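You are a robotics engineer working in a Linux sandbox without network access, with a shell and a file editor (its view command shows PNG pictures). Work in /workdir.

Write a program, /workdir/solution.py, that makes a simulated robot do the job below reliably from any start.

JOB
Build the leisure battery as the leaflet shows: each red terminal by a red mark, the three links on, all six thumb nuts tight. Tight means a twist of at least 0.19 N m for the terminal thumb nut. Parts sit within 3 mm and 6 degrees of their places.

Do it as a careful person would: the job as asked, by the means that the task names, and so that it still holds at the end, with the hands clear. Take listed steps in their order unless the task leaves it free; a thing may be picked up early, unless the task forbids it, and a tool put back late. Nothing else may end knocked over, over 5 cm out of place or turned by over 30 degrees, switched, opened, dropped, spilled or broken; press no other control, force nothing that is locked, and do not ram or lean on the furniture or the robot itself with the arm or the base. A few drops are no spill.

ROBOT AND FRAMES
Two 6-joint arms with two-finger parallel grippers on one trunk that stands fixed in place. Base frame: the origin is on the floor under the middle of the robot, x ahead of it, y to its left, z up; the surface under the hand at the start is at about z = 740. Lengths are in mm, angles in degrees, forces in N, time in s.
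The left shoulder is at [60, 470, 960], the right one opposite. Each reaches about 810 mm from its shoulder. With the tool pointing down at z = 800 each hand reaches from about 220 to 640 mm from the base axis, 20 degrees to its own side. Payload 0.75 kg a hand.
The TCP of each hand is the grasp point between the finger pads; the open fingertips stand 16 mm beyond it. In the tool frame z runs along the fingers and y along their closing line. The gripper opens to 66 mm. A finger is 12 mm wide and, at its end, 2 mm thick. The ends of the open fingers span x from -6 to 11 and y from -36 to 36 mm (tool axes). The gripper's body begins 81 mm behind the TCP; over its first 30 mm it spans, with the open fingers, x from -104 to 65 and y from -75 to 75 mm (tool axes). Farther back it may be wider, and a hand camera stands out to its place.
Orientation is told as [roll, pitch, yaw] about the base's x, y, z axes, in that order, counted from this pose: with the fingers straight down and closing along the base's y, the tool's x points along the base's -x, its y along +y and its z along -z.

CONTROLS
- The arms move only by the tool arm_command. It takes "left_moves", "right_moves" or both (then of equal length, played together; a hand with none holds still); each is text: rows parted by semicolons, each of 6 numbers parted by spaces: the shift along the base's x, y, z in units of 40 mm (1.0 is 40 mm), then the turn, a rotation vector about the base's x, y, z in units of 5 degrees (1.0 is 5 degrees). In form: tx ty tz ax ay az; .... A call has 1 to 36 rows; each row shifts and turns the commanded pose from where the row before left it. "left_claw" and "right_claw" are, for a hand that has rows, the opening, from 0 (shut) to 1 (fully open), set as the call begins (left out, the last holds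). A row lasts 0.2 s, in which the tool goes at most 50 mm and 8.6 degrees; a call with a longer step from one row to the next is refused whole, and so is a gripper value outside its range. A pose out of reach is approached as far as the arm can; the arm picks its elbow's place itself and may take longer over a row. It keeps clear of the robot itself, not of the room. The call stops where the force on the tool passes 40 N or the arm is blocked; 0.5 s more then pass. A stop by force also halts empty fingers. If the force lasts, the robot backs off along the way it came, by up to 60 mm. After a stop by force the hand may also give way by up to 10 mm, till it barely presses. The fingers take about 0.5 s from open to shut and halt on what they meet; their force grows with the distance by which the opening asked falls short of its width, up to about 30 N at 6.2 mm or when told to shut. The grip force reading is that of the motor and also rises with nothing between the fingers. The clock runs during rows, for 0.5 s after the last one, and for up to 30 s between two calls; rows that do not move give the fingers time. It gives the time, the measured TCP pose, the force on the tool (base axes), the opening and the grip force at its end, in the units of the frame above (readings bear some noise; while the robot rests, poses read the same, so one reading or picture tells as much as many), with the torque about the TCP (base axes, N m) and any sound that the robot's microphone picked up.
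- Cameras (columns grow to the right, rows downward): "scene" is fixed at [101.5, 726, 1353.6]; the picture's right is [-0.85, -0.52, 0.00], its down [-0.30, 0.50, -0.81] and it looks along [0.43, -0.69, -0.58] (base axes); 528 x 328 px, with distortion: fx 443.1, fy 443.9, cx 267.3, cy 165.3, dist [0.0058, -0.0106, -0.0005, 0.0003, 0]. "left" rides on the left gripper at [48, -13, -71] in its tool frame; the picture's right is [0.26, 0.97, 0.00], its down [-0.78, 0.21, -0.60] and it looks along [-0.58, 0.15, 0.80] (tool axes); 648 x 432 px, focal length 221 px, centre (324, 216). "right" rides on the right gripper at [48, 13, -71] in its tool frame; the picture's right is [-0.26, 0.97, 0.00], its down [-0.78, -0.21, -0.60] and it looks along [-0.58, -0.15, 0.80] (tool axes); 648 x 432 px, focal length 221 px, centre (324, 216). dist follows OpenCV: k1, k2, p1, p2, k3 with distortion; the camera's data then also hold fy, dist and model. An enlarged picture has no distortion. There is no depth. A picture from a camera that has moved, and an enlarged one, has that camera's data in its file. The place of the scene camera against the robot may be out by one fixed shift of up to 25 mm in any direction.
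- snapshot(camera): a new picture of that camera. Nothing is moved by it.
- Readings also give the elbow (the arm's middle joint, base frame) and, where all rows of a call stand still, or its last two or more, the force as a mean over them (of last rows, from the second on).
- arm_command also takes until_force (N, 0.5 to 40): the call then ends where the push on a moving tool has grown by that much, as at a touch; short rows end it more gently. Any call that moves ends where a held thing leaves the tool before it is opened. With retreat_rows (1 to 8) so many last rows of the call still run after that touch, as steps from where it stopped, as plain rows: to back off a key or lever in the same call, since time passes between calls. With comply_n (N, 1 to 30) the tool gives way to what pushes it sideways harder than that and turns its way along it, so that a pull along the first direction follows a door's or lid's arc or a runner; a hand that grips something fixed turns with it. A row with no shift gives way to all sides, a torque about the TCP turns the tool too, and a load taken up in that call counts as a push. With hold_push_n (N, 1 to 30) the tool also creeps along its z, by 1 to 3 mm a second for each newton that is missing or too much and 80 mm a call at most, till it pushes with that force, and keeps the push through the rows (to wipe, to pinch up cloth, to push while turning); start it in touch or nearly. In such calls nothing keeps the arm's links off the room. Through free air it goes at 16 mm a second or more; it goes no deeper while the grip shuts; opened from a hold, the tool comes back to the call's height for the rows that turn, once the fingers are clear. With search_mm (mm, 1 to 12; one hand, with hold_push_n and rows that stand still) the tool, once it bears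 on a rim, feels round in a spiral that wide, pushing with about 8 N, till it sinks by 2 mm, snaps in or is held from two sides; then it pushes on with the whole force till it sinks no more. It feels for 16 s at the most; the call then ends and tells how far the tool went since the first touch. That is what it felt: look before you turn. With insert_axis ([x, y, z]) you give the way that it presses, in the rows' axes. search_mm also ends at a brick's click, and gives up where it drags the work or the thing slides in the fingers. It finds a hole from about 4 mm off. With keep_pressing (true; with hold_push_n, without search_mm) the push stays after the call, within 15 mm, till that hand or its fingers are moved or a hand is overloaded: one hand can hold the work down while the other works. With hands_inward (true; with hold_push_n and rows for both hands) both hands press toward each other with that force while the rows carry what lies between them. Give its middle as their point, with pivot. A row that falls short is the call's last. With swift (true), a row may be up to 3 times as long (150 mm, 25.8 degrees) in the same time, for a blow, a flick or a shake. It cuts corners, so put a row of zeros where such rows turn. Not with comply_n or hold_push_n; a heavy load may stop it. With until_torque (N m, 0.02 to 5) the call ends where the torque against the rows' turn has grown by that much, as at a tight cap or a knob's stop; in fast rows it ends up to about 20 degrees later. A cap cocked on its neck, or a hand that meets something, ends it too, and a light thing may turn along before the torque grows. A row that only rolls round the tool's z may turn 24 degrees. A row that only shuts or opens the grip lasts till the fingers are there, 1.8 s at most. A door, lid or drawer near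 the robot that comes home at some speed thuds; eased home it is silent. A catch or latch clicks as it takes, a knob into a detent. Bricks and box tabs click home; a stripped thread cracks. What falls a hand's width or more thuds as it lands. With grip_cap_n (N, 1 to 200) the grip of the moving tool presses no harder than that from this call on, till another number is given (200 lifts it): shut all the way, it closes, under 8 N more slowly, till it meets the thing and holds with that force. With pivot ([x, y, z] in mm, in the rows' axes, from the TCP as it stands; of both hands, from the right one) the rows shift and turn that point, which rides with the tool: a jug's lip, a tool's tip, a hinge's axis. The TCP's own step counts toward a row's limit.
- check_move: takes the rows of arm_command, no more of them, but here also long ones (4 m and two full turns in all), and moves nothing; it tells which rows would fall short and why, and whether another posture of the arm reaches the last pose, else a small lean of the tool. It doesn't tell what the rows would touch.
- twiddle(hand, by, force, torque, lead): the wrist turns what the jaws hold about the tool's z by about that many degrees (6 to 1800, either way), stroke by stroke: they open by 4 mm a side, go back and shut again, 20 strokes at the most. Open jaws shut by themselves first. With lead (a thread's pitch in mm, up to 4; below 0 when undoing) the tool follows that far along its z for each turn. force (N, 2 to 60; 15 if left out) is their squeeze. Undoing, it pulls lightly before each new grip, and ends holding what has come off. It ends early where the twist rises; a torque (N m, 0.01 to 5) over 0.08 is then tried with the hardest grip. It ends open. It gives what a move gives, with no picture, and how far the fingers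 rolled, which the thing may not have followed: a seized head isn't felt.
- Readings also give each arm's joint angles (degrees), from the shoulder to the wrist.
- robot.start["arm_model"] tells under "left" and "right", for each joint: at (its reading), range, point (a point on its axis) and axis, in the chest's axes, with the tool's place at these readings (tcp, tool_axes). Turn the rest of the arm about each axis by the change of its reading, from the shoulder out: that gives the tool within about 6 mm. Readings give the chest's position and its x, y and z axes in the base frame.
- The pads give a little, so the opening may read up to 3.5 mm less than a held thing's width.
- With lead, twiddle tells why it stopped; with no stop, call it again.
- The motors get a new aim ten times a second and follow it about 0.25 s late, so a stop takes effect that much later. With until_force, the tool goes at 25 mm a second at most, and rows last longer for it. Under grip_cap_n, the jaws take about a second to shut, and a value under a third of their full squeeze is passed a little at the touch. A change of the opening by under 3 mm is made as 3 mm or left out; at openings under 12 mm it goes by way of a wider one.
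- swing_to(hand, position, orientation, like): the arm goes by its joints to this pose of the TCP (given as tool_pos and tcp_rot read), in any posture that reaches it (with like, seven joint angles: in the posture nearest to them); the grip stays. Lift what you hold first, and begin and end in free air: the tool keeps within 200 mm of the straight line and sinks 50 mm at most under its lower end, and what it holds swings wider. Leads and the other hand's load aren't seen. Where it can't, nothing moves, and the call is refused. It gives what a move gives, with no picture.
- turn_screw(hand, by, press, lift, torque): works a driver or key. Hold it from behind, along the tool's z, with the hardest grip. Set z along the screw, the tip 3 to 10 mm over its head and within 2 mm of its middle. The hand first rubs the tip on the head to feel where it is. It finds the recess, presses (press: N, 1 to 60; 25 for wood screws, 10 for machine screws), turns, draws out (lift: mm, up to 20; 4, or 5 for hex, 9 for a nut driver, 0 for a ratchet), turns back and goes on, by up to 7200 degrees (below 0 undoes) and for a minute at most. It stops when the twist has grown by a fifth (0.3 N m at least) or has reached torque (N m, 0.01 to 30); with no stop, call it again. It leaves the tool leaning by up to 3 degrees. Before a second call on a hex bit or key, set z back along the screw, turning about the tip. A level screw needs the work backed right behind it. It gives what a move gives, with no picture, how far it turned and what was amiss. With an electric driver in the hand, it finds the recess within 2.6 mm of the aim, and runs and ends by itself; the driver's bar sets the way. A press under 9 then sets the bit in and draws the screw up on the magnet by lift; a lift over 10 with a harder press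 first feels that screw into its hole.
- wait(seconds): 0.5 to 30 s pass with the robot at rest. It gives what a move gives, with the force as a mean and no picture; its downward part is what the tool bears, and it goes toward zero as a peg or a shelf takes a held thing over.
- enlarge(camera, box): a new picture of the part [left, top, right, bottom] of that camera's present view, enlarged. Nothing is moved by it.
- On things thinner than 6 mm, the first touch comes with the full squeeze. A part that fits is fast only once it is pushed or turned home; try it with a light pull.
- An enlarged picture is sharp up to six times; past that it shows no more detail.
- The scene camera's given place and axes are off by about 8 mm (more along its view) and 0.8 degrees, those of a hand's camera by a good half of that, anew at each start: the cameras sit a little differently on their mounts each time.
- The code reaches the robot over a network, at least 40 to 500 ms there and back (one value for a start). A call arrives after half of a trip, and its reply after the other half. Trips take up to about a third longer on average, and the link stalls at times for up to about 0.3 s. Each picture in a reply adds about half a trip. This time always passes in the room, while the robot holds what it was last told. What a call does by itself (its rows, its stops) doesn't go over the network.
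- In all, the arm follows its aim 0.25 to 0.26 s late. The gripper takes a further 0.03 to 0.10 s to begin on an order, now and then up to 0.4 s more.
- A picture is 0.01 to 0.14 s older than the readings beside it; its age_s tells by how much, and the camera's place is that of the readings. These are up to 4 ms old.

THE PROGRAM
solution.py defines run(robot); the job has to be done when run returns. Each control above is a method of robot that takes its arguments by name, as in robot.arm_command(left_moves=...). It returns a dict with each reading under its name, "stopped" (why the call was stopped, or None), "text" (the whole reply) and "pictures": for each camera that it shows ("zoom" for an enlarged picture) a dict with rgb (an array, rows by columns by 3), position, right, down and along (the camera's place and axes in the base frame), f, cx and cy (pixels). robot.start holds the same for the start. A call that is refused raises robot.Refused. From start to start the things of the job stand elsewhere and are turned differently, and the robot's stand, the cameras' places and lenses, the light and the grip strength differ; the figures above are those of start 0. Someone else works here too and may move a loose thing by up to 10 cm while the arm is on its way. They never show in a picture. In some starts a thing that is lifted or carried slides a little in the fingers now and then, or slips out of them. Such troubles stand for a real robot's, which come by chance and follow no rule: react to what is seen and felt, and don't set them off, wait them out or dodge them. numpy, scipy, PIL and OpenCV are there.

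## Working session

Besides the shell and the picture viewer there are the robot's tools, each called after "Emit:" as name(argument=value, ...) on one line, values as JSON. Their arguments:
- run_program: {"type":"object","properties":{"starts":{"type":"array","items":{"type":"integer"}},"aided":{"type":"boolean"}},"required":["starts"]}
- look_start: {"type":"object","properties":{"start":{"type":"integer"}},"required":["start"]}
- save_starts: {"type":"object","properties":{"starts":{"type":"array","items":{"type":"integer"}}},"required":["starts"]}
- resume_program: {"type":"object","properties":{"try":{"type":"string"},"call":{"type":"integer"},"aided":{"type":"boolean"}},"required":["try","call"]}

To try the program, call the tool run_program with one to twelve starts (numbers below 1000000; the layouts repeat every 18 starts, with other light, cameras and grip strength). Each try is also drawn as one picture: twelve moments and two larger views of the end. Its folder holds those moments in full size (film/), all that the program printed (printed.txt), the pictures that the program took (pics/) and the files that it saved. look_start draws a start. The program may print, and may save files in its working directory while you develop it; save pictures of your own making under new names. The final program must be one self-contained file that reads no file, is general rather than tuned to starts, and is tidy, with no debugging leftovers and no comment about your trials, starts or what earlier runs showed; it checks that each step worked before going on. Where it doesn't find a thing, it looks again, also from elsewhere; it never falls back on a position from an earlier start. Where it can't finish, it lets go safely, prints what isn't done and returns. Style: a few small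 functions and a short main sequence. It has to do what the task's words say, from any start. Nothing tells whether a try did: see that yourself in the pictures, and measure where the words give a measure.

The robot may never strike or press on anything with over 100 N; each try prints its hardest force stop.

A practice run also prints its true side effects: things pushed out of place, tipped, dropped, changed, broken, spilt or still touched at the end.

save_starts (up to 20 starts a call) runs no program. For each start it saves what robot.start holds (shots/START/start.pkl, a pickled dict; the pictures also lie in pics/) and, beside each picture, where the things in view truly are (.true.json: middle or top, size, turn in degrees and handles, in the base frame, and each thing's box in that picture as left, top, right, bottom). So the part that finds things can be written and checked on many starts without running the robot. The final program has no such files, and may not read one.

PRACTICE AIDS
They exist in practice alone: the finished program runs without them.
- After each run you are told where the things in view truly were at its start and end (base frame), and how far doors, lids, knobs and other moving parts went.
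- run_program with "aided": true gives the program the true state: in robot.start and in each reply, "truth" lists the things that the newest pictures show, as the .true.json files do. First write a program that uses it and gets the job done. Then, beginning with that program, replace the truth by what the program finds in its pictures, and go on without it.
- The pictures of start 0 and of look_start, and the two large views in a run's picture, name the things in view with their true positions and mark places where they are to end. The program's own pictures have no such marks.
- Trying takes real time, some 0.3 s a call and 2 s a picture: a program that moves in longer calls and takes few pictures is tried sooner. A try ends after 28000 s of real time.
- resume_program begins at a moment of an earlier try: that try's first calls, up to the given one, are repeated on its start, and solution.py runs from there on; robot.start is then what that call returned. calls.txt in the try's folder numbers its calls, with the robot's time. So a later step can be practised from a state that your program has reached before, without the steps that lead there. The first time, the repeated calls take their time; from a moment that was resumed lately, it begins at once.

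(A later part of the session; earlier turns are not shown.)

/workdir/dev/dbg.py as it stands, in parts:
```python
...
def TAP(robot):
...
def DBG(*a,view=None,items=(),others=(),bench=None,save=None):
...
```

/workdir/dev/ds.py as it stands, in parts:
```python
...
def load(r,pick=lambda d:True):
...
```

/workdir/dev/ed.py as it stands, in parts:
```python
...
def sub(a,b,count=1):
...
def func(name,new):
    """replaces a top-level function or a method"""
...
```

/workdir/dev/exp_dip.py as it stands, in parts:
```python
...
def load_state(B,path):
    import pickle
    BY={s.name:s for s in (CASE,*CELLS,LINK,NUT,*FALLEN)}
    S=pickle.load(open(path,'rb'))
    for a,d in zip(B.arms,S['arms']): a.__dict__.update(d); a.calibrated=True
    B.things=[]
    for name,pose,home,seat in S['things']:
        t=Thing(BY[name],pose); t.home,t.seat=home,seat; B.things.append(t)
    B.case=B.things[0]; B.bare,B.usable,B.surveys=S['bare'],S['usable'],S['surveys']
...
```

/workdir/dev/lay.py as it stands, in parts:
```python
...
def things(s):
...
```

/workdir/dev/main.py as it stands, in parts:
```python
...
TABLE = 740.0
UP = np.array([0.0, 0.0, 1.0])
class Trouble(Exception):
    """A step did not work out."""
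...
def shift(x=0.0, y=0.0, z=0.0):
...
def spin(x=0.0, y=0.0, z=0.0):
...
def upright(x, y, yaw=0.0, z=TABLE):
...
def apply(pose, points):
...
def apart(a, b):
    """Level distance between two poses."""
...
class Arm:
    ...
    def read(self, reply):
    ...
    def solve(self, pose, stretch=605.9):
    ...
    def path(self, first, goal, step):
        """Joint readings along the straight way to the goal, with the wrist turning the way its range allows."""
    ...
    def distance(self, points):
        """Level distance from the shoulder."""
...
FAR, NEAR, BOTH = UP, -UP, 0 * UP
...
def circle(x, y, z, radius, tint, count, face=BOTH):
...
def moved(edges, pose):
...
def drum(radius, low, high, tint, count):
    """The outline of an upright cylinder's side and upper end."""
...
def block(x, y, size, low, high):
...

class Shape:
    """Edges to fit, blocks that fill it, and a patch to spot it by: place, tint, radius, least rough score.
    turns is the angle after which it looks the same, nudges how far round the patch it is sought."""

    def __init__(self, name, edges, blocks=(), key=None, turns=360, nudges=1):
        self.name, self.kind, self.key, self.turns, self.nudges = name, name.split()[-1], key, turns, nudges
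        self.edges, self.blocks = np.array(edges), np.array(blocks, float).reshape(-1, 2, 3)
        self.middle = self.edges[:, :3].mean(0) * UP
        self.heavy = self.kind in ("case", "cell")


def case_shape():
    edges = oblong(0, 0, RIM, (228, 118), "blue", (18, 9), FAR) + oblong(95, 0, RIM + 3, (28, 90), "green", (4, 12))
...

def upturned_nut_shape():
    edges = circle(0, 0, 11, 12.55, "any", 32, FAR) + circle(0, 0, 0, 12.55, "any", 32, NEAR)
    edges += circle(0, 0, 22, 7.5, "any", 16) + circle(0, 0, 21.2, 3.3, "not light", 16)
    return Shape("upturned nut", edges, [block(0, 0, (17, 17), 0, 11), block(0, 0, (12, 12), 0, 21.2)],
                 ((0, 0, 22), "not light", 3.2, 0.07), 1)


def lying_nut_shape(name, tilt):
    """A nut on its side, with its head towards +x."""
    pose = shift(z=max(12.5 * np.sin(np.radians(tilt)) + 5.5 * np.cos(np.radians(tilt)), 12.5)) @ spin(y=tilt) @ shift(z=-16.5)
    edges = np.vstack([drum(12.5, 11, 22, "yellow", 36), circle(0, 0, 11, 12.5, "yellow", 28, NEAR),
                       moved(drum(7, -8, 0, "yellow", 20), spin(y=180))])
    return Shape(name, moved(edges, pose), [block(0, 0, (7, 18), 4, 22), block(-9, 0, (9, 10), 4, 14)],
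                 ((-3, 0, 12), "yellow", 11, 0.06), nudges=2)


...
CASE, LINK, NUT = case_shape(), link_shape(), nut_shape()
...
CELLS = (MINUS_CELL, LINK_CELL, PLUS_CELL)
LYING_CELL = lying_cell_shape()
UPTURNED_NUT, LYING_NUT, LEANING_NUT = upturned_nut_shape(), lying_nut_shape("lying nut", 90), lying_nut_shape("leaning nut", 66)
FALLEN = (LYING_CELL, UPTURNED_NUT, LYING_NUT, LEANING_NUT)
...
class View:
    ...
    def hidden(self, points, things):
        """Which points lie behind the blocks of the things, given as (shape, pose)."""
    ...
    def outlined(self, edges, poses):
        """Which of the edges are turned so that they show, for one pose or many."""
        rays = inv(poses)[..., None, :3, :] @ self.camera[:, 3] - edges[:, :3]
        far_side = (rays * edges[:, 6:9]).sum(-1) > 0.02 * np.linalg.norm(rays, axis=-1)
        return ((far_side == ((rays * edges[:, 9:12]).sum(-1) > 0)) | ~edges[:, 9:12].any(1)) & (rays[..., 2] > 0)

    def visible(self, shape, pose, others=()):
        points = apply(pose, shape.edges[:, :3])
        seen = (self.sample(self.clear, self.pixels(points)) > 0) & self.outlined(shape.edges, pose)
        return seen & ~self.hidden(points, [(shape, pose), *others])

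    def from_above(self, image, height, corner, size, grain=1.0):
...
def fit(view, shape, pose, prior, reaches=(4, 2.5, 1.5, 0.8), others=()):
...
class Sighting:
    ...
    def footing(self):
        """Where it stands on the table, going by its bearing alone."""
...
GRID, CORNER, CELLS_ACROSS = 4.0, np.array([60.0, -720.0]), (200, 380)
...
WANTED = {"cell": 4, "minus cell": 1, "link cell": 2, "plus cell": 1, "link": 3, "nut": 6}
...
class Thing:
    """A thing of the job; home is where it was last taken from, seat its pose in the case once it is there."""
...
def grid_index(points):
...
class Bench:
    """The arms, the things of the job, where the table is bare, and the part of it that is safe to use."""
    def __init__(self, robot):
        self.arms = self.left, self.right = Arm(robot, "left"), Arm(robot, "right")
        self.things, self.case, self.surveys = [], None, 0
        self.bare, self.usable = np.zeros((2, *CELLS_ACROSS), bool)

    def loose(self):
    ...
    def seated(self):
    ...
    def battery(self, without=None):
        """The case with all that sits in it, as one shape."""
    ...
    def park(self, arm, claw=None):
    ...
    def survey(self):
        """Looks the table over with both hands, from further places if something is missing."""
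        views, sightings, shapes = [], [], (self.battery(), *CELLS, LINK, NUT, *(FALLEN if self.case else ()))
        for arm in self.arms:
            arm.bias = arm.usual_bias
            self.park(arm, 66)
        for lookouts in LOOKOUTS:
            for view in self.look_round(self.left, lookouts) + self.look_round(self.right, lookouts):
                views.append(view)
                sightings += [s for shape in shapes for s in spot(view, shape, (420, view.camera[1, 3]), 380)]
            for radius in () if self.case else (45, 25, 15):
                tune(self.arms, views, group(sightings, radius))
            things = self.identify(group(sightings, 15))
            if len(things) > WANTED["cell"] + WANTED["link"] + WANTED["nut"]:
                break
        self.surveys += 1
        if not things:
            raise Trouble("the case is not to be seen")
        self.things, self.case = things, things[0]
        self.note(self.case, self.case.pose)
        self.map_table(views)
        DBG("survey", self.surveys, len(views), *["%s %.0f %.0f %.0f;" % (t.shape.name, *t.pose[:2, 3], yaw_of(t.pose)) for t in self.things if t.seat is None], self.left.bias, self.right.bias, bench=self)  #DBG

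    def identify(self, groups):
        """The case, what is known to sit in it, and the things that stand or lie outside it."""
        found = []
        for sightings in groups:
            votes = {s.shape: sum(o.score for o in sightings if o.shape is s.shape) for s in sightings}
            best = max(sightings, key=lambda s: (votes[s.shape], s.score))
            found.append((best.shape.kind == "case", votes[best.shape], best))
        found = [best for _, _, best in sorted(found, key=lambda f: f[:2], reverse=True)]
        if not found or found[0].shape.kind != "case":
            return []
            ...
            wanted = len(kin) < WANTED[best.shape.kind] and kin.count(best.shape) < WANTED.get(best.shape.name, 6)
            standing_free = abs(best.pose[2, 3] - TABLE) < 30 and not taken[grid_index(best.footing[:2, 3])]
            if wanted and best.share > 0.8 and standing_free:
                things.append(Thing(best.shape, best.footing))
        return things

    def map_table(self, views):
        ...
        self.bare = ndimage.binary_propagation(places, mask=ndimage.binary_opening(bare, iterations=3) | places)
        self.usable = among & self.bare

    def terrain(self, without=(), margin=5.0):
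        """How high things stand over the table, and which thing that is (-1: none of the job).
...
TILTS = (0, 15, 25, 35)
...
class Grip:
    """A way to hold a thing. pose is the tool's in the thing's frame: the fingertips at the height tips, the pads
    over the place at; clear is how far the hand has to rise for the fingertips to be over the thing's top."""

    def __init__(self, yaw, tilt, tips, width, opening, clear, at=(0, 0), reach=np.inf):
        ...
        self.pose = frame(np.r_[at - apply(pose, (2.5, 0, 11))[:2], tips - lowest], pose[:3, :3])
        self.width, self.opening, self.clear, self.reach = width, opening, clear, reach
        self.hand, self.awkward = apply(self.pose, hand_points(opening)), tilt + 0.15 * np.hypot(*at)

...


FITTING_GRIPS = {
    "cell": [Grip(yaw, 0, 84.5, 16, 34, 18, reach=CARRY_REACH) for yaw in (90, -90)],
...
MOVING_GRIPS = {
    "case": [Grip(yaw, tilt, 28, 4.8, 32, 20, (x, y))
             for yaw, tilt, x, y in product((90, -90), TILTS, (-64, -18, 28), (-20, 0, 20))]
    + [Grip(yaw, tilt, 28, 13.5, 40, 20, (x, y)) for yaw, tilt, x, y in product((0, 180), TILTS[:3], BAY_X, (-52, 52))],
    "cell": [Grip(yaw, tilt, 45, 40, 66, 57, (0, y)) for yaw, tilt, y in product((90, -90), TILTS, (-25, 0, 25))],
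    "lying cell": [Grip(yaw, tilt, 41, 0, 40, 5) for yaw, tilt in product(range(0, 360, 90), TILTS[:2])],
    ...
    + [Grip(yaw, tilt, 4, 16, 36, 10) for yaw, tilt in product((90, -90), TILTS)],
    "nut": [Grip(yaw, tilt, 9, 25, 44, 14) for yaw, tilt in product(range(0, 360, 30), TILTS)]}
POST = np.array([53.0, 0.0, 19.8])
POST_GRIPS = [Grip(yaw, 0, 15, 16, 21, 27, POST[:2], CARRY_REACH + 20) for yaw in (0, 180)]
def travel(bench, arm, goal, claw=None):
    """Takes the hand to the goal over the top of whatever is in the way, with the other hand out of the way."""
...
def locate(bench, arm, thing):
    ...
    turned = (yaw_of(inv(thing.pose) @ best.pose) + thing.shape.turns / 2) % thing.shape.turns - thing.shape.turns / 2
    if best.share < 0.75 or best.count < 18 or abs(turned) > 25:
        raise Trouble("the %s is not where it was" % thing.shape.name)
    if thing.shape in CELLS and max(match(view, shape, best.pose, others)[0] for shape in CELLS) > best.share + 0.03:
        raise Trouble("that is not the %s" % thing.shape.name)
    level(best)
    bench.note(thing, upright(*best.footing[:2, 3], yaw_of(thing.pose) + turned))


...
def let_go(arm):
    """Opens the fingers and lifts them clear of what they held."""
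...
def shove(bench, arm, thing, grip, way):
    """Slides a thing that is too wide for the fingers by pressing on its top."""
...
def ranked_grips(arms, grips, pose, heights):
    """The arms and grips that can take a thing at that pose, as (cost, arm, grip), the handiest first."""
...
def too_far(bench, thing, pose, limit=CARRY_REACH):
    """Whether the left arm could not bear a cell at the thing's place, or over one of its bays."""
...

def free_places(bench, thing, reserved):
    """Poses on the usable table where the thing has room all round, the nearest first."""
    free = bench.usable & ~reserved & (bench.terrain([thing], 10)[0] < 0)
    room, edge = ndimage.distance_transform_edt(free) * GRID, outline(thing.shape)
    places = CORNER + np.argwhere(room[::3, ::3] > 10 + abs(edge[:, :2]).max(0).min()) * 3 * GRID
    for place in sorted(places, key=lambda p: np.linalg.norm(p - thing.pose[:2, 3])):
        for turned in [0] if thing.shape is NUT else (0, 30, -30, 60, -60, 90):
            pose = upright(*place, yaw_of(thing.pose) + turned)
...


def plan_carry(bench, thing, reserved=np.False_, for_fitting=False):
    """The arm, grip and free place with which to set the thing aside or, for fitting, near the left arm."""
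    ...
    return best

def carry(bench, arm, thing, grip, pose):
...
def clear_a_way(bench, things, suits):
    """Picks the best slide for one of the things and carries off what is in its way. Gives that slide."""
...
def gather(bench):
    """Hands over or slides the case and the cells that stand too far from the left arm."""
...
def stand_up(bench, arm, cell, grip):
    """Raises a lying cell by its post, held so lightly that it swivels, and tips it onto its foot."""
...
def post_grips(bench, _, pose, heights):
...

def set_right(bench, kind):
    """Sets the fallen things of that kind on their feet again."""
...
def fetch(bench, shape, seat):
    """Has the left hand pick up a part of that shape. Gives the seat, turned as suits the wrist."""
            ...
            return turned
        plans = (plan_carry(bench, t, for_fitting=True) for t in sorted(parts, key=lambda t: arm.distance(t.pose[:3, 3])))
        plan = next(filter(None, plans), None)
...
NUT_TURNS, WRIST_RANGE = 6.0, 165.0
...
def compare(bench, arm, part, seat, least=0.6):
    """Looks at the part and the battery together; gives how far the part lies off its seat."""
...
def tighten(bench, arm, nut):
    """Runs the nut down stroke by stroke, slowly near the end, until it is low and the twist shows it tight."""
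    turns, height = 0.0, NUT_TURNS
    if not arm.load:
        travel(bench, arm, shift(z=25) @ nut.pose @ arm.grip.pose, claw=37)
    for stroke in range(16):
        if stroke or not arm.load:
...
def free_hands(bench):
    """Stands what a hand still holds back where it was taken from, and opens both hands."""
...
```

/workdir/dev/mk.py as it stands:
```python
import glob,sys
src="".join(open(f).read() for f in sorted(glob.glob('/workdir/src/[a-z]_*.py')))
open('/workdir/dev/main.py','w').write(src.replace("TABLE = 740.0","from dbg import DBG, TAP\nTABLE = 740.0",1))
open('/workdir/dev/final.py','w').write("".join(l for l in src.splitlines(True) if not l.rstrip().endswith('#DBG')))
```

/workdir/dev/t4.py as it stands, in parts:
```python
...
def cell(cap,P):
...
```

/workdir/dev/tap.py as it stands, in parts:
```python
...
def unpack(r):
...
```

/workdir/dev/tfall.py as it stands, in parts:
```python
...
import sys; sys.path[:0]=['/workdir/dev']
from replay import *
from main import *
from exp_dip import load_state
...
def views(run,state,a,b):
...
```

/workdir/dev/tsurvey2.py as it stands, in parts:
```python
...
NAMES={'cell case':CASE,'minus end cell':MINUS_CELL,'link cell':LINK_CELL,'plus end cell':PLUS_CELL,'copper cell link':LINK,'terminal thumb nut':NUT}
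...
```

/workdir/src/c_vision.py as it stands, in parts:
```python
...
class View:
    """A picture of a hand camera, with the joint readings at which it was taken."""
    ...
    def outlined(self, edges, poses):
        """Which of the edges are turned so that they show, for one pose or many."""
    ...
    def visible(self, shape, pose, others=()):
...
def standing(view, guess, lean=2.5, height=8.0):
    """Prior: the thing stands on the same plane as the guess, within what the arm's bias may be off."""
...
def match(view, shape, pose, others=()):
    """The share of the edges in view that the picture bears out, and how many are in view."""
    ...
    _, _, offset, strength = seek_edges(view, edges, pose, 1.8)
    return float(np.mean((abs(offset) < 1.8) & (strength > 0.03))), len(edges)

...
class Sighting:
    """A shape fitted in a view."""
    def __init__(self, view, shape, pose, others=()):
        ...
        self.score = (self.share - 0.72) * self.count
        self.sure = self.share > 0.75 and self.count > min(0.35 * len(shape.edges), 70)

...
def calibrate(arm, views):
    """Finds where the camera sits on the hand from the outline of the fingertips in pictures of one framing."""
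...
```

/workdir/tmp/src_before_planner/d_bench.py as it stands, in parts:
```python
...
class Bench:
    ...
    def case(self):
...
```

View /workdir/tmp/s.png

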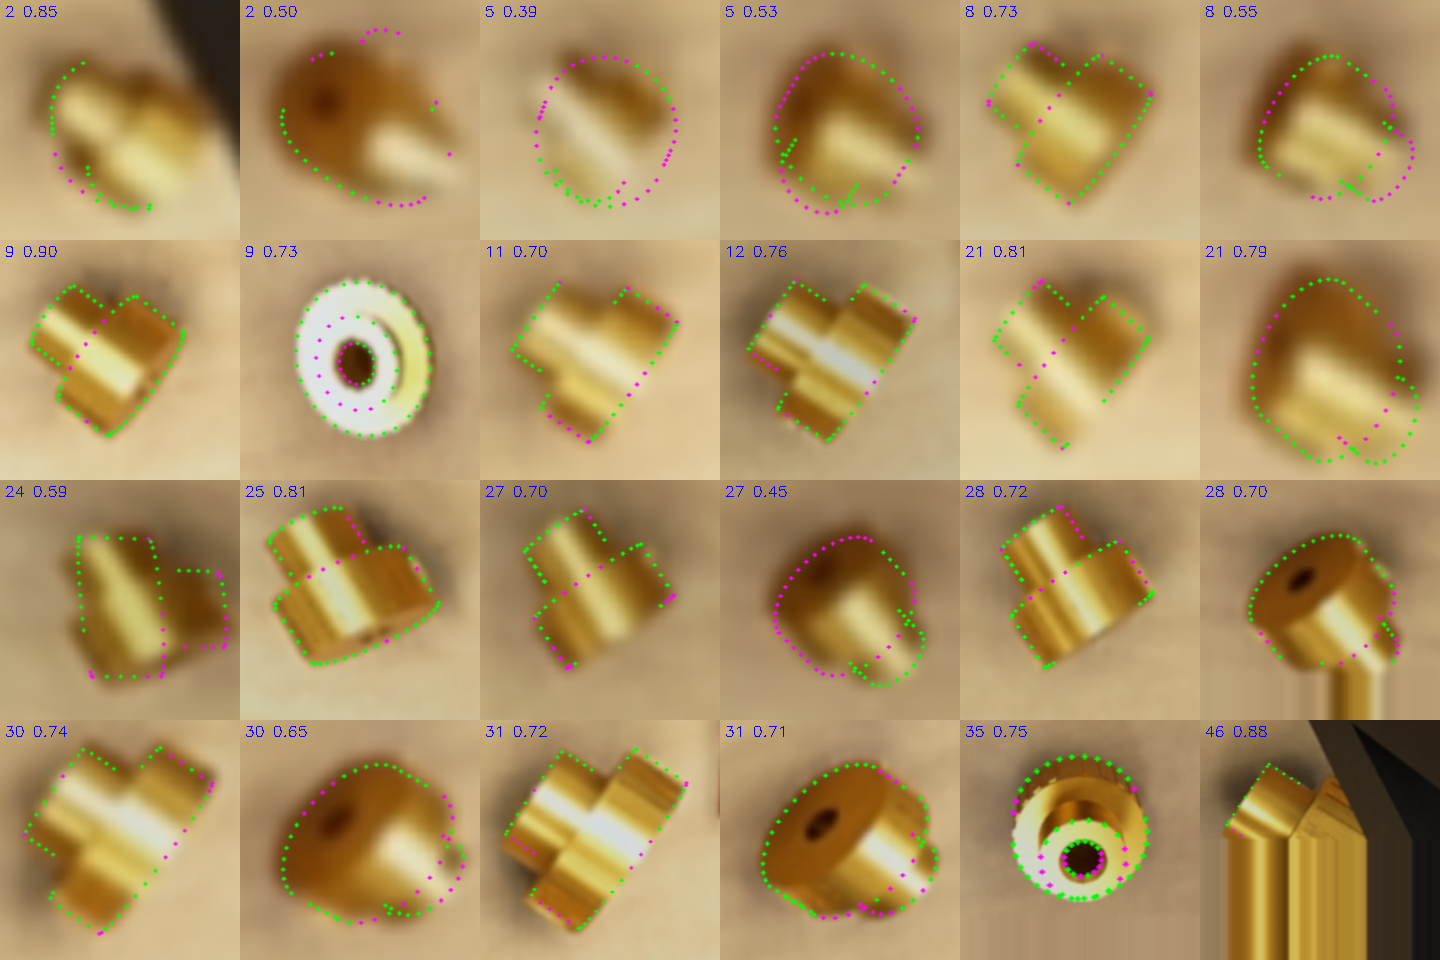

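```bash
cd /workdir/dev; cat > tn2.py <<'E'
from tfall import *
B,V,R=views('34','../runs/033_start7/ov/0142_state.pkl',0,75)
def ev(shape,places,only=None):
    out=[]
    for v in V:
        if v.f<300: continue
        for at in places:
            g=upright(*at)
            if v.visible(shape,g).sum()<45: continue
            s=Sighting(v,shape,fit(v,shape,g,standing(v,g),(4,2.5,1.5,1,.6))); out.append((s.share,s.pose[2,3]-740))
    o=np.array(out); return '%.3f z %.1f'%(o[:,0].mean(),np.median(o[:,1])),(np.sort(o[:,0])*100).astype(int)
def up(rn=7.5,rh=3.3,zh=21.2,zm=11,rr=12.55,n=16):
    edges = circle(0, 0, zm, rr, "any", 32, FAR) + circle(0, 0, 0, rr, "any", 32, NEAR)
    edges += circle(0, 0, 22, rn, "any", n) + circle(0, 0, zh, rh, "not light", 16)
    return Shape("upturned nut", edges, [block(0, 0, (17, 17), 0, zm), block(0, 0, (10, 10), 0, min(zh,21.2))],None,1)
P=[(344.5,-199.5),(498,-256.5),(480,-394)]
for k in [{},dict(rn=7),dict(rn=6.5),dict(rn=7,rh=3.17),dict(rn=7,rh=3.6),dict(rn=7,rh=4,zh=22),dict(rn=7,zm=10),dict(rn=7,zm=12),dict(rn=7,rr=12.8),dict(rn=7,n=8)]: print(k,*ev(up(**k),P))
def ly(tilt=66,rn=7,zm=11,cut=0,tint='yellow',rr=12.5):
    pose = shift(z=max(12.5 * np.sin(np.radians(tilt)) + 5.5 * np.cos(np.radians(tilt)), 12.5)) @ spin(y=tilt) @ shift(z=-16.5)
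    rim=[e for e in circle(0, 0, zm, rr, tint, 28, NEAR) if abs(e[1])>=cut]
    edges = np.vstack([drum(rr, zm, 22, tint, 36), rim, moved(drum(rn, -8, 0, tint, 20), spin(y=180))])
    return Shape('lying nut', moved(edges, pose), [block(0, 0, (7, 18), 4, 22), block(-9, 0, (9, 10), 4, 14)],None)
for k in [{},dict(cut=6),dict(cut=6,rn=7.5),dict(cut=6,rn=6.5),dict(cut=6,zm=10),dict(cut=6,zm=12),dict(cut=6,tint='any'),dict(cut=6,tint='any',rn=7.5),dict(cut=6,tint='not white'),dict(cut=6,rr=12.8),dict(cut=6,tilt=78)]: print(k,*ev(ly(**k),[(527.5,-209.5,47)]),*ev(ly(**{'tilt':90,**k}),[(637,-192,-133)]))
E
python3 tn2.py
```

```text
{} 0.775 z 3.1 [54 65 68 70 70 70 71 76 76 78 78 78 80 82 84 84 87 88 90 92]
{'rn': 7} 0.698 z 2.8 [50 54 62 65 67 67 68 68 68 70 70 71 72 73 73 73 75 77 79 84]
{'rn': 6.5} 0.621 z 2.3 [39 50 53 54 56 56 60 60 60 62 62 65 66 67 67 68 68 72 73 75]
{'rn': 7, 'rh': 3.17} 0.692 z 2.9 [50 54 60 62 67 67 68 68 68 69 70 70 70 73 73 74 76 77 79 82]
{'rn': 7, 'rh': 3.6} 0.690 z 2.6 [48 50 64 64 65 67 67 68 68 68 69 70 72 73 73 73 75 77 81 81]
{'rn': 7, 'rh': 4, 'zh': 22} 0.655 z 2.6 [43 56 58 60 60 65 65 65 65 65 66 67 68 68 68 70 71 71 73 75]
{'rn': 7, 'zm': 10} 0.696 z 5.2 [50 53 57 60 68 68 68 68 68 70 71 72 72 72 73 73 73 79 79 85]
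{'rn': 7, 'zm': 12} 0.692 z 1.7 [53 55 64 65 67 67 67 67 67 68 69 70 70 71 72 73 75 77 79 81]
{'rn': 7, 'rr': 12.8} 0.681 z -0.1 [48 53 60 65 65 67 67 68 68 68 69 69 70 71 72 72 73 74 75 78]
{'rn': 7, 'n': 8} 0.743 z 2.5 [42 53 64 67 69 69 73 75 76 76 76 76 77 78 80 82 83 83 85 91]
{} 0.804 z -4.9 [72 75 76 79 80 82 85 91] 0.782 z -3.1 [78]
{'cut': 6} 0.819 z -4.8 [72 76 77 82 83 83 85 94] 0.840 z -3.8 [84]
{'cut': 6, 'rn': 7.5} 0.869 z -2.6 [72 86 87 88 89 89 90 90] 0.820 z -6.6 [82]
{'cut': 6, 'rn': 6.5} 0.765 z -5.0 [70 70 72 76 78 80 86] 0.740 z -2.7 [74]
{'cut': 6, 'zm': 10} 0.793 z 0.1 [68 72 76 78 80 82 84 90] 0.700 z -3.0 [70]
{'cut': 6, 'zm': 12} 0.718 z -3.8 [60 62 62 66 70 80 83 88] 0.840 z -1.7 [84]
{'cut': 6, 'tint': 'any'} 0.798 z -2.9 [68 68 74 80 82 86 86 92] 0.840 z 4.1 [84]
{'cut': 6, 'tint': 'any', 'rn': 7.5} 0.898 z -3.6 [86 87 87 88 90 90 90 98] 0.870 z 3.0 [86]
{'cut': 6, 'tint': 'not white'} 0.774 z 0.0 [68 70 71 74 82 83 84 84] 0.860 z 3.0 [86]
{'cut': 6, 'rr': 12.8} 0.799 z -5.1 [71 76 76 76 79 80 87 91] 0.780 z -6.2 [78]
{'cut': 6, 'tilt': 78} 0.693 z -3.0 [31 54 72 78 79 79 88] 0.750 z 5.2 [75]
```

```bash
cd /workdir/dev; python3 - <<'E'
s=open('tn2.py').read()
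import re
s=re.sub(r"for k in \[\{\},dict\(rn=7\).*?\]: print","for k in [dict(rn=7.8),dict(rn=8),dict(rn=8.3),dict(rn=8,rh=3.6),dict(rn=8,rh=3.5,zh=21.5),dict(rn=8,rh=4,zh=22),dict(rn=8,zm=10.5),dict(rn=8,zm=11.5),dict(rn=8,rr=12.7),dict(rn=8,n=10)]: print",s)
s=re.sub(r"for k in \[\{\},dict\(cut=6\).*?\]: print","for k in [dict(cut=6,rn=8),dict(cut=6,rn=8,tint='any'),dict(cut=7,rn=8,tint='any'),dict(cut=7,rn=7.75,tint='any'),dict(cut=7,rn=8,tint='any',zm=11.5),dict(cut=7,rn=8,tint='any',tilt=68),dict(cut=7,rn=8,tint='any',rr=12.7)]: print",s)
open('tn2.py','w').write(s)
E
python3 tn2.py
```

```text
{'rn': 7.8} 0.781 z 2.5 [54 65 65 67 68 73 75 75 75 78 81 81 82 84 84 86 87 90 92 93]
{'rn': 8} 0.782 z 1.5 [53 62 65 68 71 73 73 75 78 78 82 82 83 83 84 85 87 90 90 93]
{'rn': 8.3} 0.754 z 1.2 [51 60 64 65 66 67 67 68 68 76 78 81 82 83 84 85 87 87 88 91]
{'rn': 8, 'rh': 3.6} 0.808 z 1.7 [60 68 69 71 76 76 78 78 79 81 82 83 83 84 85 87 87 87 88 90 91]
{'rn': 8, 'rh': 3.5, 'zh': 21.5} 0.792 z 1.8 [57 64 66 71 73 76 76 78 81 81 81 82 83 84 84 84 85 88 88 92]
{'rn': 8, 'rh': 4, 'zh': 22} 0.778 z 1.7 [60 67 67 71 73 74 75 76 77 78 79 80 80 81 83 84 84 85 85 87]
{'rn': 8, 'zm': 10.5} 0.775 z 2.8 [54 62 62 64 66 71 73 75 75 76 81 82 82 83 86 87 87 90 90 95]
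{'rn': 8, 'zm': 11.5} 0.784 z 1.5 [54 62 65 67 70 71 73 78 78 79 82 82 83 84 85 85 87 90 90 93]
{'rn': 8, 'rr': 12.7} 0.779 z 0.2 [54 62 65 67 70 71 73 75 78 79 81 81 82 82 84 85 87 90 90 93]
{'rn': 8, 'n': 10} 0.791 z 1.8 [51 67 68 68 70 70 72 75 75 80 81 81 83 84 87 89 91 92 93 94]
{'cut': 6, 'rn': 8} 0.884 z -8.5 [80 86 86 87 88 89 90 97] 0.685 z -9.1 [68]
{'cut': 6, 'rn': 8, 'tint': 'any'} 0.914 z -5.8 [86 87 90 91 92 92 94 96] 0.891 z -0.3 [89]
{'cut': 7, 'rn': 8, 'tint': 'any'} 0.914 z -5.8 [86 87 90 91 92 92 94 96] 0.891 z -0.3 [89]
{'cut': 7, 'rn': 7.75, 'tint': 'any'} 0.918 z -3.9 [ 84  87  90  91  92  94  94 100] 0.891 z 1.1 [89]
{'cut': 7, 'rn': 8, 'tint': 'any', 'zm': 11.5} 0.883 z -5.5 [84 84 85 87 88 91 92 92] 0.848 z -0.2 [84]Traceback (most recent call last):
  File "/workdir/dev/tn2.py", line 23, in <module>
    for k in [dict(cut=6,rn=8),dict(cut=6,rn=8,tint='any'),dict(cut=7,rn=8,tint='any'),dict(cut=7,rn=7.75,tint='any'),dict(cut=7,rn=8,tint='any',zm=11.5),dict(cut=7,rn=8,tint='any',tilt=68),dict(cut=7,rn=8,tint='any',rr=12.7)]: print(k,*ev(ly(**k),[(527.5,-209.5,47)]),*ev(ly(**{'tilt':90,**k}),[(637,-192,-133)]))
                                                                                                                                                                                                                                                                              ~~^^^^^^^^^^^^^^^^^^^^^^^^^^^^^^^^^^^^^^^^^
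  File "/workdir/dev/tn2.py", line 11, in ev
    o=np.array(out); return '%.3f z %.1f'%(o[:,0].mean(),np.median(o[:,1])),(np.sort(o[:,0])*100).astype(int)
                                           ~^^^^^
IndexError: too many indices for array: array is 1-dimensional, but 2 were indexed
```

```bash
cd /workdir/dev; python3 - <<'E'
from ed import *
func('Shape','''class Shape:
    """Edges to fit, blocks that fill it, and a patch to spot it by: place, tint, radius, least rough score.
    turns is the angle after which it looks the same, nudges how far round the patch it is sought, and plain the
    share of its edges that glints leave to be seen."""

    def __init__(self, name, edges, blocks=(), key=None, turns=360, nudges=1, plain=1.0):
        self.name, self.kind, self.key = name, name.split()[-1], key
        self.turns, self.nudges, self.plain = turns, nudges, plain
        self.edges, self.blocks = np.array(edges), np.array(blocks, float).reshape(-1, 2, 3)
        self.middle = self.edges[:, :3].mean(0) * UP
        self.heavy = self.kind in ("case", "cell")
''')
func('upturned_nut_shape','''def upturned_nut_shape():
    edges = circle(0, 0, 11, 12.6, "any", 32, FAR) + circle(0, 0, 0, 12.6, "any", 32, NEAR)
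    edges += circle(0, 0, 22, 7.9, "any", 14) + circle(0, 0, 21.2, 3.6, "not light", 16)
    return Shape("upturned nut", edges, [block(0, 0, (17, 17), 0, 11), block(0, 0, (10, 10), 0, 21.2)],
                 ((0, 0, 22), "not light", 3.2, 0.09), 1, plain=0.87)
''')
func('lying_nut_shape','''def lying_nut_shape(name, tilt, height):
    """A nut on its side, with the middle of its head at that height and its neck towards -x."""
    shoulder = [edge for edge in circle(0, 0, -5.5, 12.5, "any", 28, NEAR) if abs(edge[1]) > 7]
    edges = np.vstack([drum(12.5, -5.5, 5.5, "any", 36), shoulder, moved(drum(7.8, 8.5, 16.5, "any", 20), spin(y=180))])
    blocks = [block(0, 0, (7, 18), 4, 22), block(-9, 0, (9, 10), 4, 14)]
    return Shape(name, moved(edges, shift(z=height) @ spin(y=tilt)), blocks, ((-3, 0, 12), "yellow", 11, 0.09), nudges=3, plain=0.95)
''')
sub('''UPTURNED_NUT, LYING_NUT, LEANING_NUT = upturned_nut_shape(), lying_nut_shape("lying nut", 90), lying_nut_shape("leaning nut", 66)''',
'''UPTURNED_NUT = upturned_nut_shape()
LYING_NUT, LEANING_NUT = lying_nut_shape("lying nut", 90, 12.5), lying_nut_shape("leaning nut", 66, 13.7)''')
sub("    return float(np.mean((abs(offset) < 1.8) & (strength > 0.03))), len(edges)","    return min(np.mean((abs(offset) < 1.8) & (strength > 0.03)) / shape.plain, 1.0), len(edges)")
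sub("self.count > min(0.35 * len(shape.edges), 70)","self.count > min(view.outlined(shape.edges, pose).sum() / 2, 70)")
sub('''        views, sightings, shapes = [], [], (self.battery(), *CELLS, LINK, NUT, *(FALLEN if self.case else ()))
''','''        views, sightings, seated = [], [], [t.shape.kind for t in self.seated()]
        shapes = [s for s in (*CELLS, LINK, NUT, *(FALLEN if self.case else ())) if seated.count(s.kind) < WANTED[s.kind]]
        shapes.append(self.battery())
''')
sub('''            votes = {s.shape: sum(o.score for o in sightings if o.shape is s.shape) for s in sightings}
''','''            votes = {s.shape: sum(o.score for o in sightings if o.shape is s.shape) for s in sightings}
            for shape, pose in self.refuted:
                if shape in votes and apart(pose, sightings[0].footing) < 15:
                    votes[shape] /= 3
''')
sub("self.things, self.case, self.surveys = [], None, 0","self.things, self.case, self.surveys, self.refuted = [], None, 0, []")
sub('''    if best.share < 0.75 or best.count < 18 or abs(turned) > 25:
        raise Trouble("the %s is not where it was" % thing.shape.name)
    if thing.shape in CELLS and max(match(view, shape, best.pose, others)[0] for shape in CELLS) > best.share + 0.03:
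        raise Trouble("that is not the %s" % thing.shape.name)
''','''    rival = max(match(view, shape, best.pose, others)[0] for shape in CELLS) if thing.shape in CELLS else 0
    if best.share < max(0.75, rival - 0.03) or best.count < 18 or abs(turned) > 25:
        bench.refuted.append((thing.shape, thing.pose))
        raise Trouble("the %s is not where it was" % thing.shape.name)
''')
sub('''        self.width, self.opening, self.clear, self.reach = width, opening, clear, reach
''','''        self.width, self.opening, self.clear, self.reach, self.landing = width, opening, clear, reach, np.eye(4)
''')
sub('''    over the place at; clear is how far the hand has to rise for the fingertips to be over the thing's top."""''',
'''    over the place at; clear is how far the hand has to rise for the fingertips to be over the thing's top;
    landing is how the thing is turned as it is put down."""''')
sub('''FITTING_GRIPS = {''','''def turning_grip(shape, yaw, tips, first, last):
    """A grip on a fallen nut that turns it as the hand goes from the first tilt to the last."""
    grip = Grip(yaw, first, tips, 25, 42, 24)
    pose = spin(z=yaw) @ shift(z=12) @ spin(y=first - last) @ shift(z=-12) @ spin(z=-yaw)
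    grip.landing, grip.awkward = shift(z=-apply(pose, shape.edges[:, :3])[:, 2].min()) @ pose, 0
    return grip


FITTING_GRIPS = {''')
sub('''    "nut": [Grip(yaw, tilt, 9, 25, 44, 14) for yaw, tilt in product(range(0, 360, 30), TILTS)]}
''','''    "nut": [Grip(yaw, tilt, 9, 25, 44, 14) for yaw, tilt in product(range(0, 360, 30), TILTS)],
    "upturned nut": [Grip(yaw, tilt, 2, 25, 44, 22) for yaw, tilt in product(range(0, 360, 30), TILTS)]}
MOVING_GRIPS["lying nut"] = MOVING_GRIPS["leaning nut"] = [
    Grip(yaw, tilt, 4, 25, 44, 22) for yaw, tilt in product((0, 180), (-20, *TILTS))]
TURNING_GRIPS = {
    UPTURNED_NUT: [turning_grip(UPTURNED_NUT, yaw, 1.5, *tilts) for yaw in range(0, 360, 30) for tilts in ((-34, 44), (44, -34))],
    LYING_NUT: [turning_grip(LYING_NUT, 0, 3, -35, 46), turning_grip(LYING_NUT, 180, 3, 46, -35)],
    LEANING_NUT: [turning_grip(LEANING_NUT, 0, 4, -28, 38), turning_grip(LEANING_NUT, 180, 4, 38, -28)]}
''')
sub("for turned in [0] if thing.shape is NUT else (0, 30, -30, 60, -60, 90):","for turned in turns:")
sub('''def free_places(bench, thing, reserved):
    """Poses on the usable table where the thing has room all round, the nearest first."""
''','''def free_places(bench, thing, reserved):
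    """Poses on the usable table where the thing has room all round, the nearest first."""
    turns = range(0, 360, 45) if thing.shape in FALLEN else [0] if thing.shape is NUT else (0, 30, -30, 60, -60, 90)
''')
func('plan_carry','''def plan_carry(bench, thing, reserved=np.False_, grips=None, then=()):
    """The arm, grip and free place with which to set the thing aside, or where the left arm has one of the grips in then."""
    heights = bench.terrain([thing], 12)[0]
    grips = grips or (FITTING_GRIPS if thing.shape.heavy else MOVING_GRIPS).get(thing.shape.name.replace("link cell", "cell"), ())
    options = ranked_grips(bench.arms, grips, thing.pose, bench.terrain([thing])[0])[:10]
    least, best = np.inf, None
    for pose in free_places(bench, thing, reserved) if options else ():
        total, reach = apart(pose, thing.pose) / 30, bench.left.distance(pose[:3, 3])
        if total + options[0][0] + 8 > least:
            break
        if then and reach > 640:
            continue
        cost, arm, grip = min(((c + g.cost(a, pose @ g.landing, heights), a, g) for c, a, g in options), key=lambda o: o[0])
        if then and total + cost < least:
            total += min(reach / 5, *(g.cost(bench.left, pose, heights) for g in then))
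        if total + cost < least:
            least, best = total + cost, (arm, thing, grip, pose @ grip.landing)
    return best
''')
sub('''    grips = grips or (FITTING_GRIPS if thing.shape.heavy else MOVING_GRIPS).get(thing.shape.name.replace("link cell", "cell"), ())
''','''    grips = grips or (FITTING_GRIPS.get(thing.shape.kind, ()) if thing.shape.heavy else MOVING_GRIPS[thing.shape.name])
''')
sub("plan_carry(bench, t, for_fitting=True) for t in","plan_carry(bench, t, then=FITTING_GRIPS[shape.kind])\n                 for t in")
func('set_right','''def raise_cell(bench, cell):
    """Stands a fallen cell up, or first shoves it to where its post can be gripped."""
    options = post_grips(bench, cell, cell.pose, bench.terrain([cell], 0)[0])
    if options:
        stand_up(bench, options[0][1], cell, options[0][2])
    else:
        shove(bench, *clear_a_way(bench, [cell], post_grips))


def turn_over(bench, part):
    """Gives a fallen part a quarter turn towards upright, or first takes it to where the hand has room for that."""
    grips = TURNING_GRIPS[part.shape]
    plan = plan_carry(bench, part, grips=grips) or plan_carry(bench, part, then=grips)
    if not plan:
        raise Trouble("no hand gets at the %s" % part.shape.name)
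    carry(bench, *plan)


def set_right(bench, shape):
    """Sets fallen cells on their feet again, and small parts once no upright one is left."""
    for _ in range(8):
        fallen = [t for t in bench.things if t.shape in FALLEN and t.shape.kind == shape.kind]
        if not fallen or not shape.heavy and any(t.shape is shape for t in bench.loose()):
            return
        (raise_cell if shape.heavy else turn_over)(bench, fallen[0])
        bench.survey()
''')
sub('''    if not arm.load:
        travel(bench, arm, shift(z=25) @ nut.pose @ arm.grip.pose, claw=37)
''','')
func('install','''def hover(bench, arm, part):
    """Holds the open hand over a part in the case."""
    arm.grip = min(FITTING_GRIPS[part.shape.kind], key=lambda grip: abs(arm.solve(part.pose @ grip.pose)[5]))
    travel(bench, arm, shift(z=arm.grip.clear + 20) @ part.pose @ arm.grip.pose, claw=44)


def part_on(bench, arm, shape, seat):
    """The part on that seat, if there is one. Where a part is missing from the table, the seat is looked at."""
    for part in bench.seated():
        if part.shape is shape and apart(part.seat, seat) < 1:
            hover(bench, arm, part)
            return part
    count = sum(t.shape.kind == shape.kind for t in bench.things)
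    if count < WANTED[shape.kind] and not too_far(bench, bench.case, bench.case.pose):
        part = Thing(shape, bench.case.pose @ seat @ shift(z=NUT_TURNS * (shape is NUT)))
        hover(bench, arm, part)
        with suppress(Trouble):
            error = compare(bench, arm, part, seat, least=0.8)
            if np.hypot(*error[:2]) < 3 and -3 < error[2] < (9 if shape is NUT else 3):
                part.seat = seat
                bench.things.append(part)
                return part
    return None


def install(bench, shape, seat):
    """Puts a part of that shape on that seat, unless one is there, and checks that it sits."""
    arm = bench.left
    part = part_on(bench, arm, shape, seat)
    if part is None:
        set_right(bench, shape)
        gather(bench)
        seat = fetch(bench, shape, seat)
        part = arm.load
        (insert_cell if shape.heavy else set_on_studs)(bench, arm, seat)
        part.seat = seat
    if shape is NUT:
        tighten(bench, arm, part)
    elif arm.load:
        let_go(arm)
    if abs(compare(bench, arm, part, part.seat)).max() > 3:
        raise Trouble("the %s does not sit right" % shape.name)
''')
E
python3 mk.py; python3 tfall.py 34 ../runs/033_start7/ov/0142_state.pkl 0 32 nut; cat tsurvey2.py
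```

```text
nut 2.2s; upturned nut 2.8s; lying nut 19.7s; leaning nut 17.7s; 20
[ 344.4 -200.3] 0 upturned nut 1.00/62 | upturned nut 0.95/62 | upturned nut 0.91/58 | nut 0.90/60 | lying nut 0.92/54 | upturned nut 1.00/32
[ 498.8 -256.3] 0 upturned nut 1.00/62 | upturned nut 1.00/62 | upturned nut 0.95/62 | upturned nut 0.95/62 | leaning nut 1.00/48 | upturned nut 0.99/50
[ 480.9 -392.9] 0 upturned nut 1.00/61 | upturned nut 0.96/62 | upturned nut 0.96/62 | upturned nut 0.95/59 | upturned nut 0.93/62 | upturned nut 0.91/57
[ 416.  -297.6] 0 nut 1.00/60 | nut 1.00/60 | nut 1.00/60 | nut 1.00/60 | nut 1.00/60 | nut 1.00/60
[ 527.7 -209.1] 49 leaning nut 0.99/53 | leaning nut 1.00/51 | leaning nut 0.99/50 | leaning nut 0.97/53 | lying nut 0.96/48 | leaning nut 0.95/50
[ 636.4 -192.4] -134 lying nut 0.94/46 | lying nut 0.89/52 | lying nut 0.88/54 | leaning nut 0.87/51 | lying nut 0.89/44
[468.8 -28.8] 7 leaning nut 0.83/47
[729.5  57.5] -178 leaning nut 0.78/42
[295.1  75.7] -132 leaning nut 0.76/29
[]
"""re-runs the surveys of recorded full runs with the present code"""
from ds import *
import re,time,cv2
from main import *
from sheet import sheet
np.set_printoptions(precision=1,suppress=True,linewidth=200)
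NAMES={'cell case':CASE,'minus end cell':MINUS_CELL,'link cell':LINK_CELL,'plus end cell':PLUS_CELL,'copper cell link':LINK,'terminal thumb nut':NUT}
BYNAME={s.name:s for s in NAMES.values()}
def surveys(r):
    R=recs(r); out=[]; cur=[]
    for n,(name,k,rep) in enumerate(R):
        if name=='snapshot' and R[n+1][0]=='enlarge':
            if cur and n-cur[-1]>12: out.append(cur); cur=[]
            cur.append(n)
    return R,out+[cur]
def load_state(B,path):
    S=pickle.load(open(path,'rb'))
    for a,d in zip(B.arms,S['arms']): a.__dict__.update(d)
    B.things=[]
    for name,pose,home,seat in S['things']:
        t=Thing(BYNAME[name],pose); t.home,t.seat=home,seat; B.things.append(t)
    B.case=B.things[0]; B.bare,B.usable,B.surveys=S['bare'],S['usable'],S['surveys']
def test(r,R,ns,ims):
    class Rb: start=R[0][2]
    B=Bench(Rb); st=[f for f in sorted(glob.glob(rdir(r)+'/ov/*state.pkl')) if int(f[-14:-10])<ns[0]]
    if st: load_state(B,st[-1])
    rounds=[]
    for n in ns:
        side=R[n][1]['camera']
        if rounds and rounds[-1][0]==side: rounds[-1][1].append(n)
        else: rounds.append((side,[n]))
    B.park=lambda *a:None; used=[0]
    def look_round(arm,lookouts):
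        if not rounds: return []
        side,nn=rounds.pop(0); arm.gap=66; used[0]+=1
        W=[View(arm,unpack(R[n][2])['pictures'][side]) for n in nn]; Z=[View(arm,unpack(R[n+1][2])['pictures']['zoom']) for n in nn]
        if arm.mount is arm.told_mount: calibrate(arm,W)
        for v in W+Z: v.refresh()
        return W+Z
    B.look_round=look_round; T={}
    for n in ns:
        for t in R[n][2].get('truth',[]):
            if t['name'] in NAMES: T[(t['name'],tuple(np.round(np.array(t['centre'][:2])/5)))]=t
    t0=time.time(); ident=B.identify
    def identify(groups):
        print('   case:',[('%.2f'%s.share,s.count) for g in groups if g[0].shape.kind=='case' for s in g]); return ident(groups)
    B.identify=identify
    try: B.survey()
    except Trouble as e: print(r,ns[0],'TROUBLE',e); return
    out=[]
    for t in T.values():
        sh=NAMES[t['name']]; p=upright(*t['centre'][:2],t['yaw'])
        c=sorted([x for x in B.things if x.shape is sh and apart(x.pose,p)<25],key=lambda x:apart(x.pose,p))
        if not c: out.append('MISS %s %s'%(sh.name,t['centre'])); continue
        e=apart(c[0].pose,p); y=(yaw_of(inv(p)@c[0].pose)+sh.turns/2)%sh.turns-sh.turns/2
        if e>9 or abs(y)>4: out.append('%s %.0f/%.0f'%(sh.name,e,y))
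    print(r,ns[0],'seated',len(B.seated()),'rounds',used[0]//2,len(B.things),len(T),'%.0fs'%(time.time()-t0),out,flush=True)
    im=dbg.draw_map(B); cv2.putText(im,'%s %d'%(r,ns[0]),(5,20),0,0.7,(255,255,255),2); ims.append(im)
if __name__=='__main__':
    ims=[]
    for r in sys.argv[1:]:
        r,*which=r.split(':'); R,S=surveys(r)
        for k,ns in enumerate(S):
            if not which or str(k) in which: test(r,R,ns,ims)
    sheet(ims,'/workdir/tmp/s%d.png'%(len(sys.argv)%2),3,640)
```

```bash
cd /workdir/dev; python3 - <<'E'
s=open('tsurvey2.py').read()
s=s.replace("from ds import *","from replay import *\nimport dbg")
s=s.replace("BYNAME={s.name:s for s in NAMES.values()}","BYNAME={s.name:s for s in (*NAMES.values(),*FALLEN)}")
s=s.replace("a.__dict__.update(d)","a.__dict__.update(d); a.calibrated=True")
s=s.replace("""        W=[View(arm,unpack(R[n][2])['pictures'][side]) for n in nn]; Z=[View(arm,unpack(R[n+1][2])['pictures']['zoom']) for n in nn]
        if arm.mount is arm.told_mount: calibrate(arm,W)""","""        W,Z=[],[]
        for n in nn: arm.read(R[n-1][2]); W.append(View(arm,unpack(R[n][2])['pictures'][side])); Z.append(View(arm,unpack(R[n+1][2])['pictures']['zoom']))
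        if not arm.calibrated: calibrate(arm,W)""")
s=s.replace("print('   case:',[('%.2f'%s.share,s.count) for g in groups if g[0].shape.kind=='case' for s in g]); return","return")
s=s.replace("'%.0fs'%(time.time()-t0),out,","'%.0fs'%(time.time()-t0),out,[(t.shape.name,t.pose[:2,3]) for t in B.things if t.shape in FALLEN],")
open('tsurvey2.py','w').write(s)
E
export OMP_NUM_THREADS=1; (timeout 560 python3 tsurvey2.py 38_100:0:1 38_101:0 38_102:0:1 38_103:0 38_104:0 38_105:0:1 > ../tmp/a.txt 2>&1 &) ; timeout 560 python3 tsurvey2.py 38_106:0 38_107:0 38_108:0 38_109:0:1 38_110:0:2 38_111:0 29_2:0 > ../tmp/b.txt 2>&1; sleep 15; cat ../tmp/a.txt ../tmp/b.txt
```

```text
38_100 4 TROUBLE the left camera does not see its fingertips
38_100 73 seated 0 rounds 1 14 14 98s ['MISS minus cell [276.0, 445.0, 760.0]'] [('lying cell', array([286.8, 439.9]))]
38_106 4 TROUBLE the left camera does not see its fingertips
38_107 4 TROUBLE the left camera does not see its fingertips
38_108 4 TROUBLE the left camera does not see its fingertips
38_109 4 TROUBLE the left camera does not see its fingertips
38_109 606 seated 9 rounds 1 14 14 63s ['MISS nut [466.0, 171.0, 851.0]'] [('lying nut', array([773. , -25.7]))]
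38_110 4 TROUBLE the left camera does not see its fingertips
38_110 705 seated 9 rounds 1 14 14 86s [] []
38_111 4 TROUBLE the left camera does not see its fingertips
29_2 4 TROUBLE the left camera does not see its fingertips
```

```bash
cd /workdir/dev; pkill -f tsurvey2; python3 - <<'E'
from ed import *
sub('''        return ((far_side == ((rays * edges[:, 9:12]).sum(-1) > 0)) | ~edges[:, 9:12].any(1)) & (rays[..., 2] > 0)
''','''        return (far_side == ((rays * edges[:, 9:12]).sum(-1) > 0)) | ~edges[:, 9:12].any(1)
''')
sub('''        return seen & ~self.hidden(points, [(shape, pose), *others])
''','''        return seen & ~self.hidden(points, [(shape, pose), *others]) & ((self.camera[:3, 3] - points) @ pose[:3, 2] > 0)
''')
sub('''            standing_free = abs(best.pose[2, 3] - TABLE) < 30 and not taken[grid_index(best.footing[:2, 3])]
            if wanted and best.share > 0.8 and standing_free:
''','''            place = grid_index(best.footing[:2, 3])
            likely = abs(best.pose[2, 3] - TABLE) < 30 and not taken[place] and (best.shape not in FALLEN or self.once_bare[place])
            if wanted and best.share > 0.8 and likely:
''')
sub("self.bare, self.usable = np.zeros((2, *CELLS_ACROSS), bool)","self.bare, self.once_bare, self.usable = np.zeros((3, *CELLS_ACROSS), bool)")
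sub("        self.usable = among & self.bare\n","        self.usable, self.once_bare = among & self.bare, self.once_bare | self.bare\n")
import re
for f in ('tsurvey2.py','exp_dip.py'):
    s=open(f).read()
    s=s.replace("S['bare'],S['usable'],S['surveys']","S['bare'],S['usable'],S['surveys']; B.once_bare=B.bare.copy()"); open(f,'w').write(s)
E
python3 mk.py; grep -c "once_bare" main.py
export OMP_NUM_THREADS=1; (timeout 550 python3 tsurvey2.py 38_100:0 38_101:0 38_102:0:1 38_103:0 38_104:0 38_105:0:1 > ../tmp/a.txt 2>&1 &) ; timeout 550 python3 tsurvey2.py 38_106:0 38_107:0 38_108:0 38_109:0:1 38_110:0 38_111:0 29_2:0 > ../tmp/b.txt 2>&1; for i in $(seq 20); do pgrep -f tsurvey2 >/dev/null && sleep 5; done; cat ../tmp/a.txt ../tmp/b.txt
```

```text
3
38_100 4 seated 0 rounds 1 14 14 12s [] []
38_101 4 seated 0 rounds 1 14 14 15s [] []
38_102 4 seated 0 rounds 1 14 14 11s [] []
38_102 531 seated 7 rounds 1 14 14 47s [] []
38_103 4 seated 0 rounds 1 14 14 13s [] []
38_104 4 seated 0 rounds 2 14 14 22s [] []
38_105 4 seated 0 rounds 1 14 14 12s [] []
38_105 112 seated 0 rounds 1 14 14 54s [] []
38_106 4 seated 0 rounds 1 14 14 10s [] []
38_107 4 seated 0 rounds 1 14 14 11s [] []
38_108 4 seated 0 rounds 1 14 14 10s ['minus cell 14/1', 'link cell 11/1', 'plus cell 11/1', 'nut 9/0', 'nut 12/0'] []
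38_109 4 seated 0 rounds 1 14 14 12s [] []
38_109 606 seated 9 rounds 2 13 14 110s ['MISS nut [466.0, 171.0, 851.0]'] []
38_110 4 seated 0 rounds 1 14 14 11s [] []
38_111 4 seated 0 rounds 1 14 14 13s [] []
29_2 4 seated 0 rounds 1 14 14 12s [] []
```

```bash
cd /workdir; cat > solution.py <<'E'
import sys; sys.path[:0]=['/workdir/dev']
from exp_dip import *
def run(robot):
    robot=TAP(robot); B=Bench(robot); B.survey()
    import pickle; S=pickle.load(open('/workdir/runs/033_start7/ov/0142_state.pkl','rb')); B.once_bare|=S['bare']; B.usable|=S['usable']
    for k in range(12):
        try:
            free_hands(B); B.survey()
            F=[t for t in B.things if t.shape in FALLEN]
            if not F: break
            turn_over(B,F[k%len(F)])
        except Trouble as e: DBG('TROUBLE',e)
    for a in B.arms: B.park(a)
E
```

```text
(no output)
```

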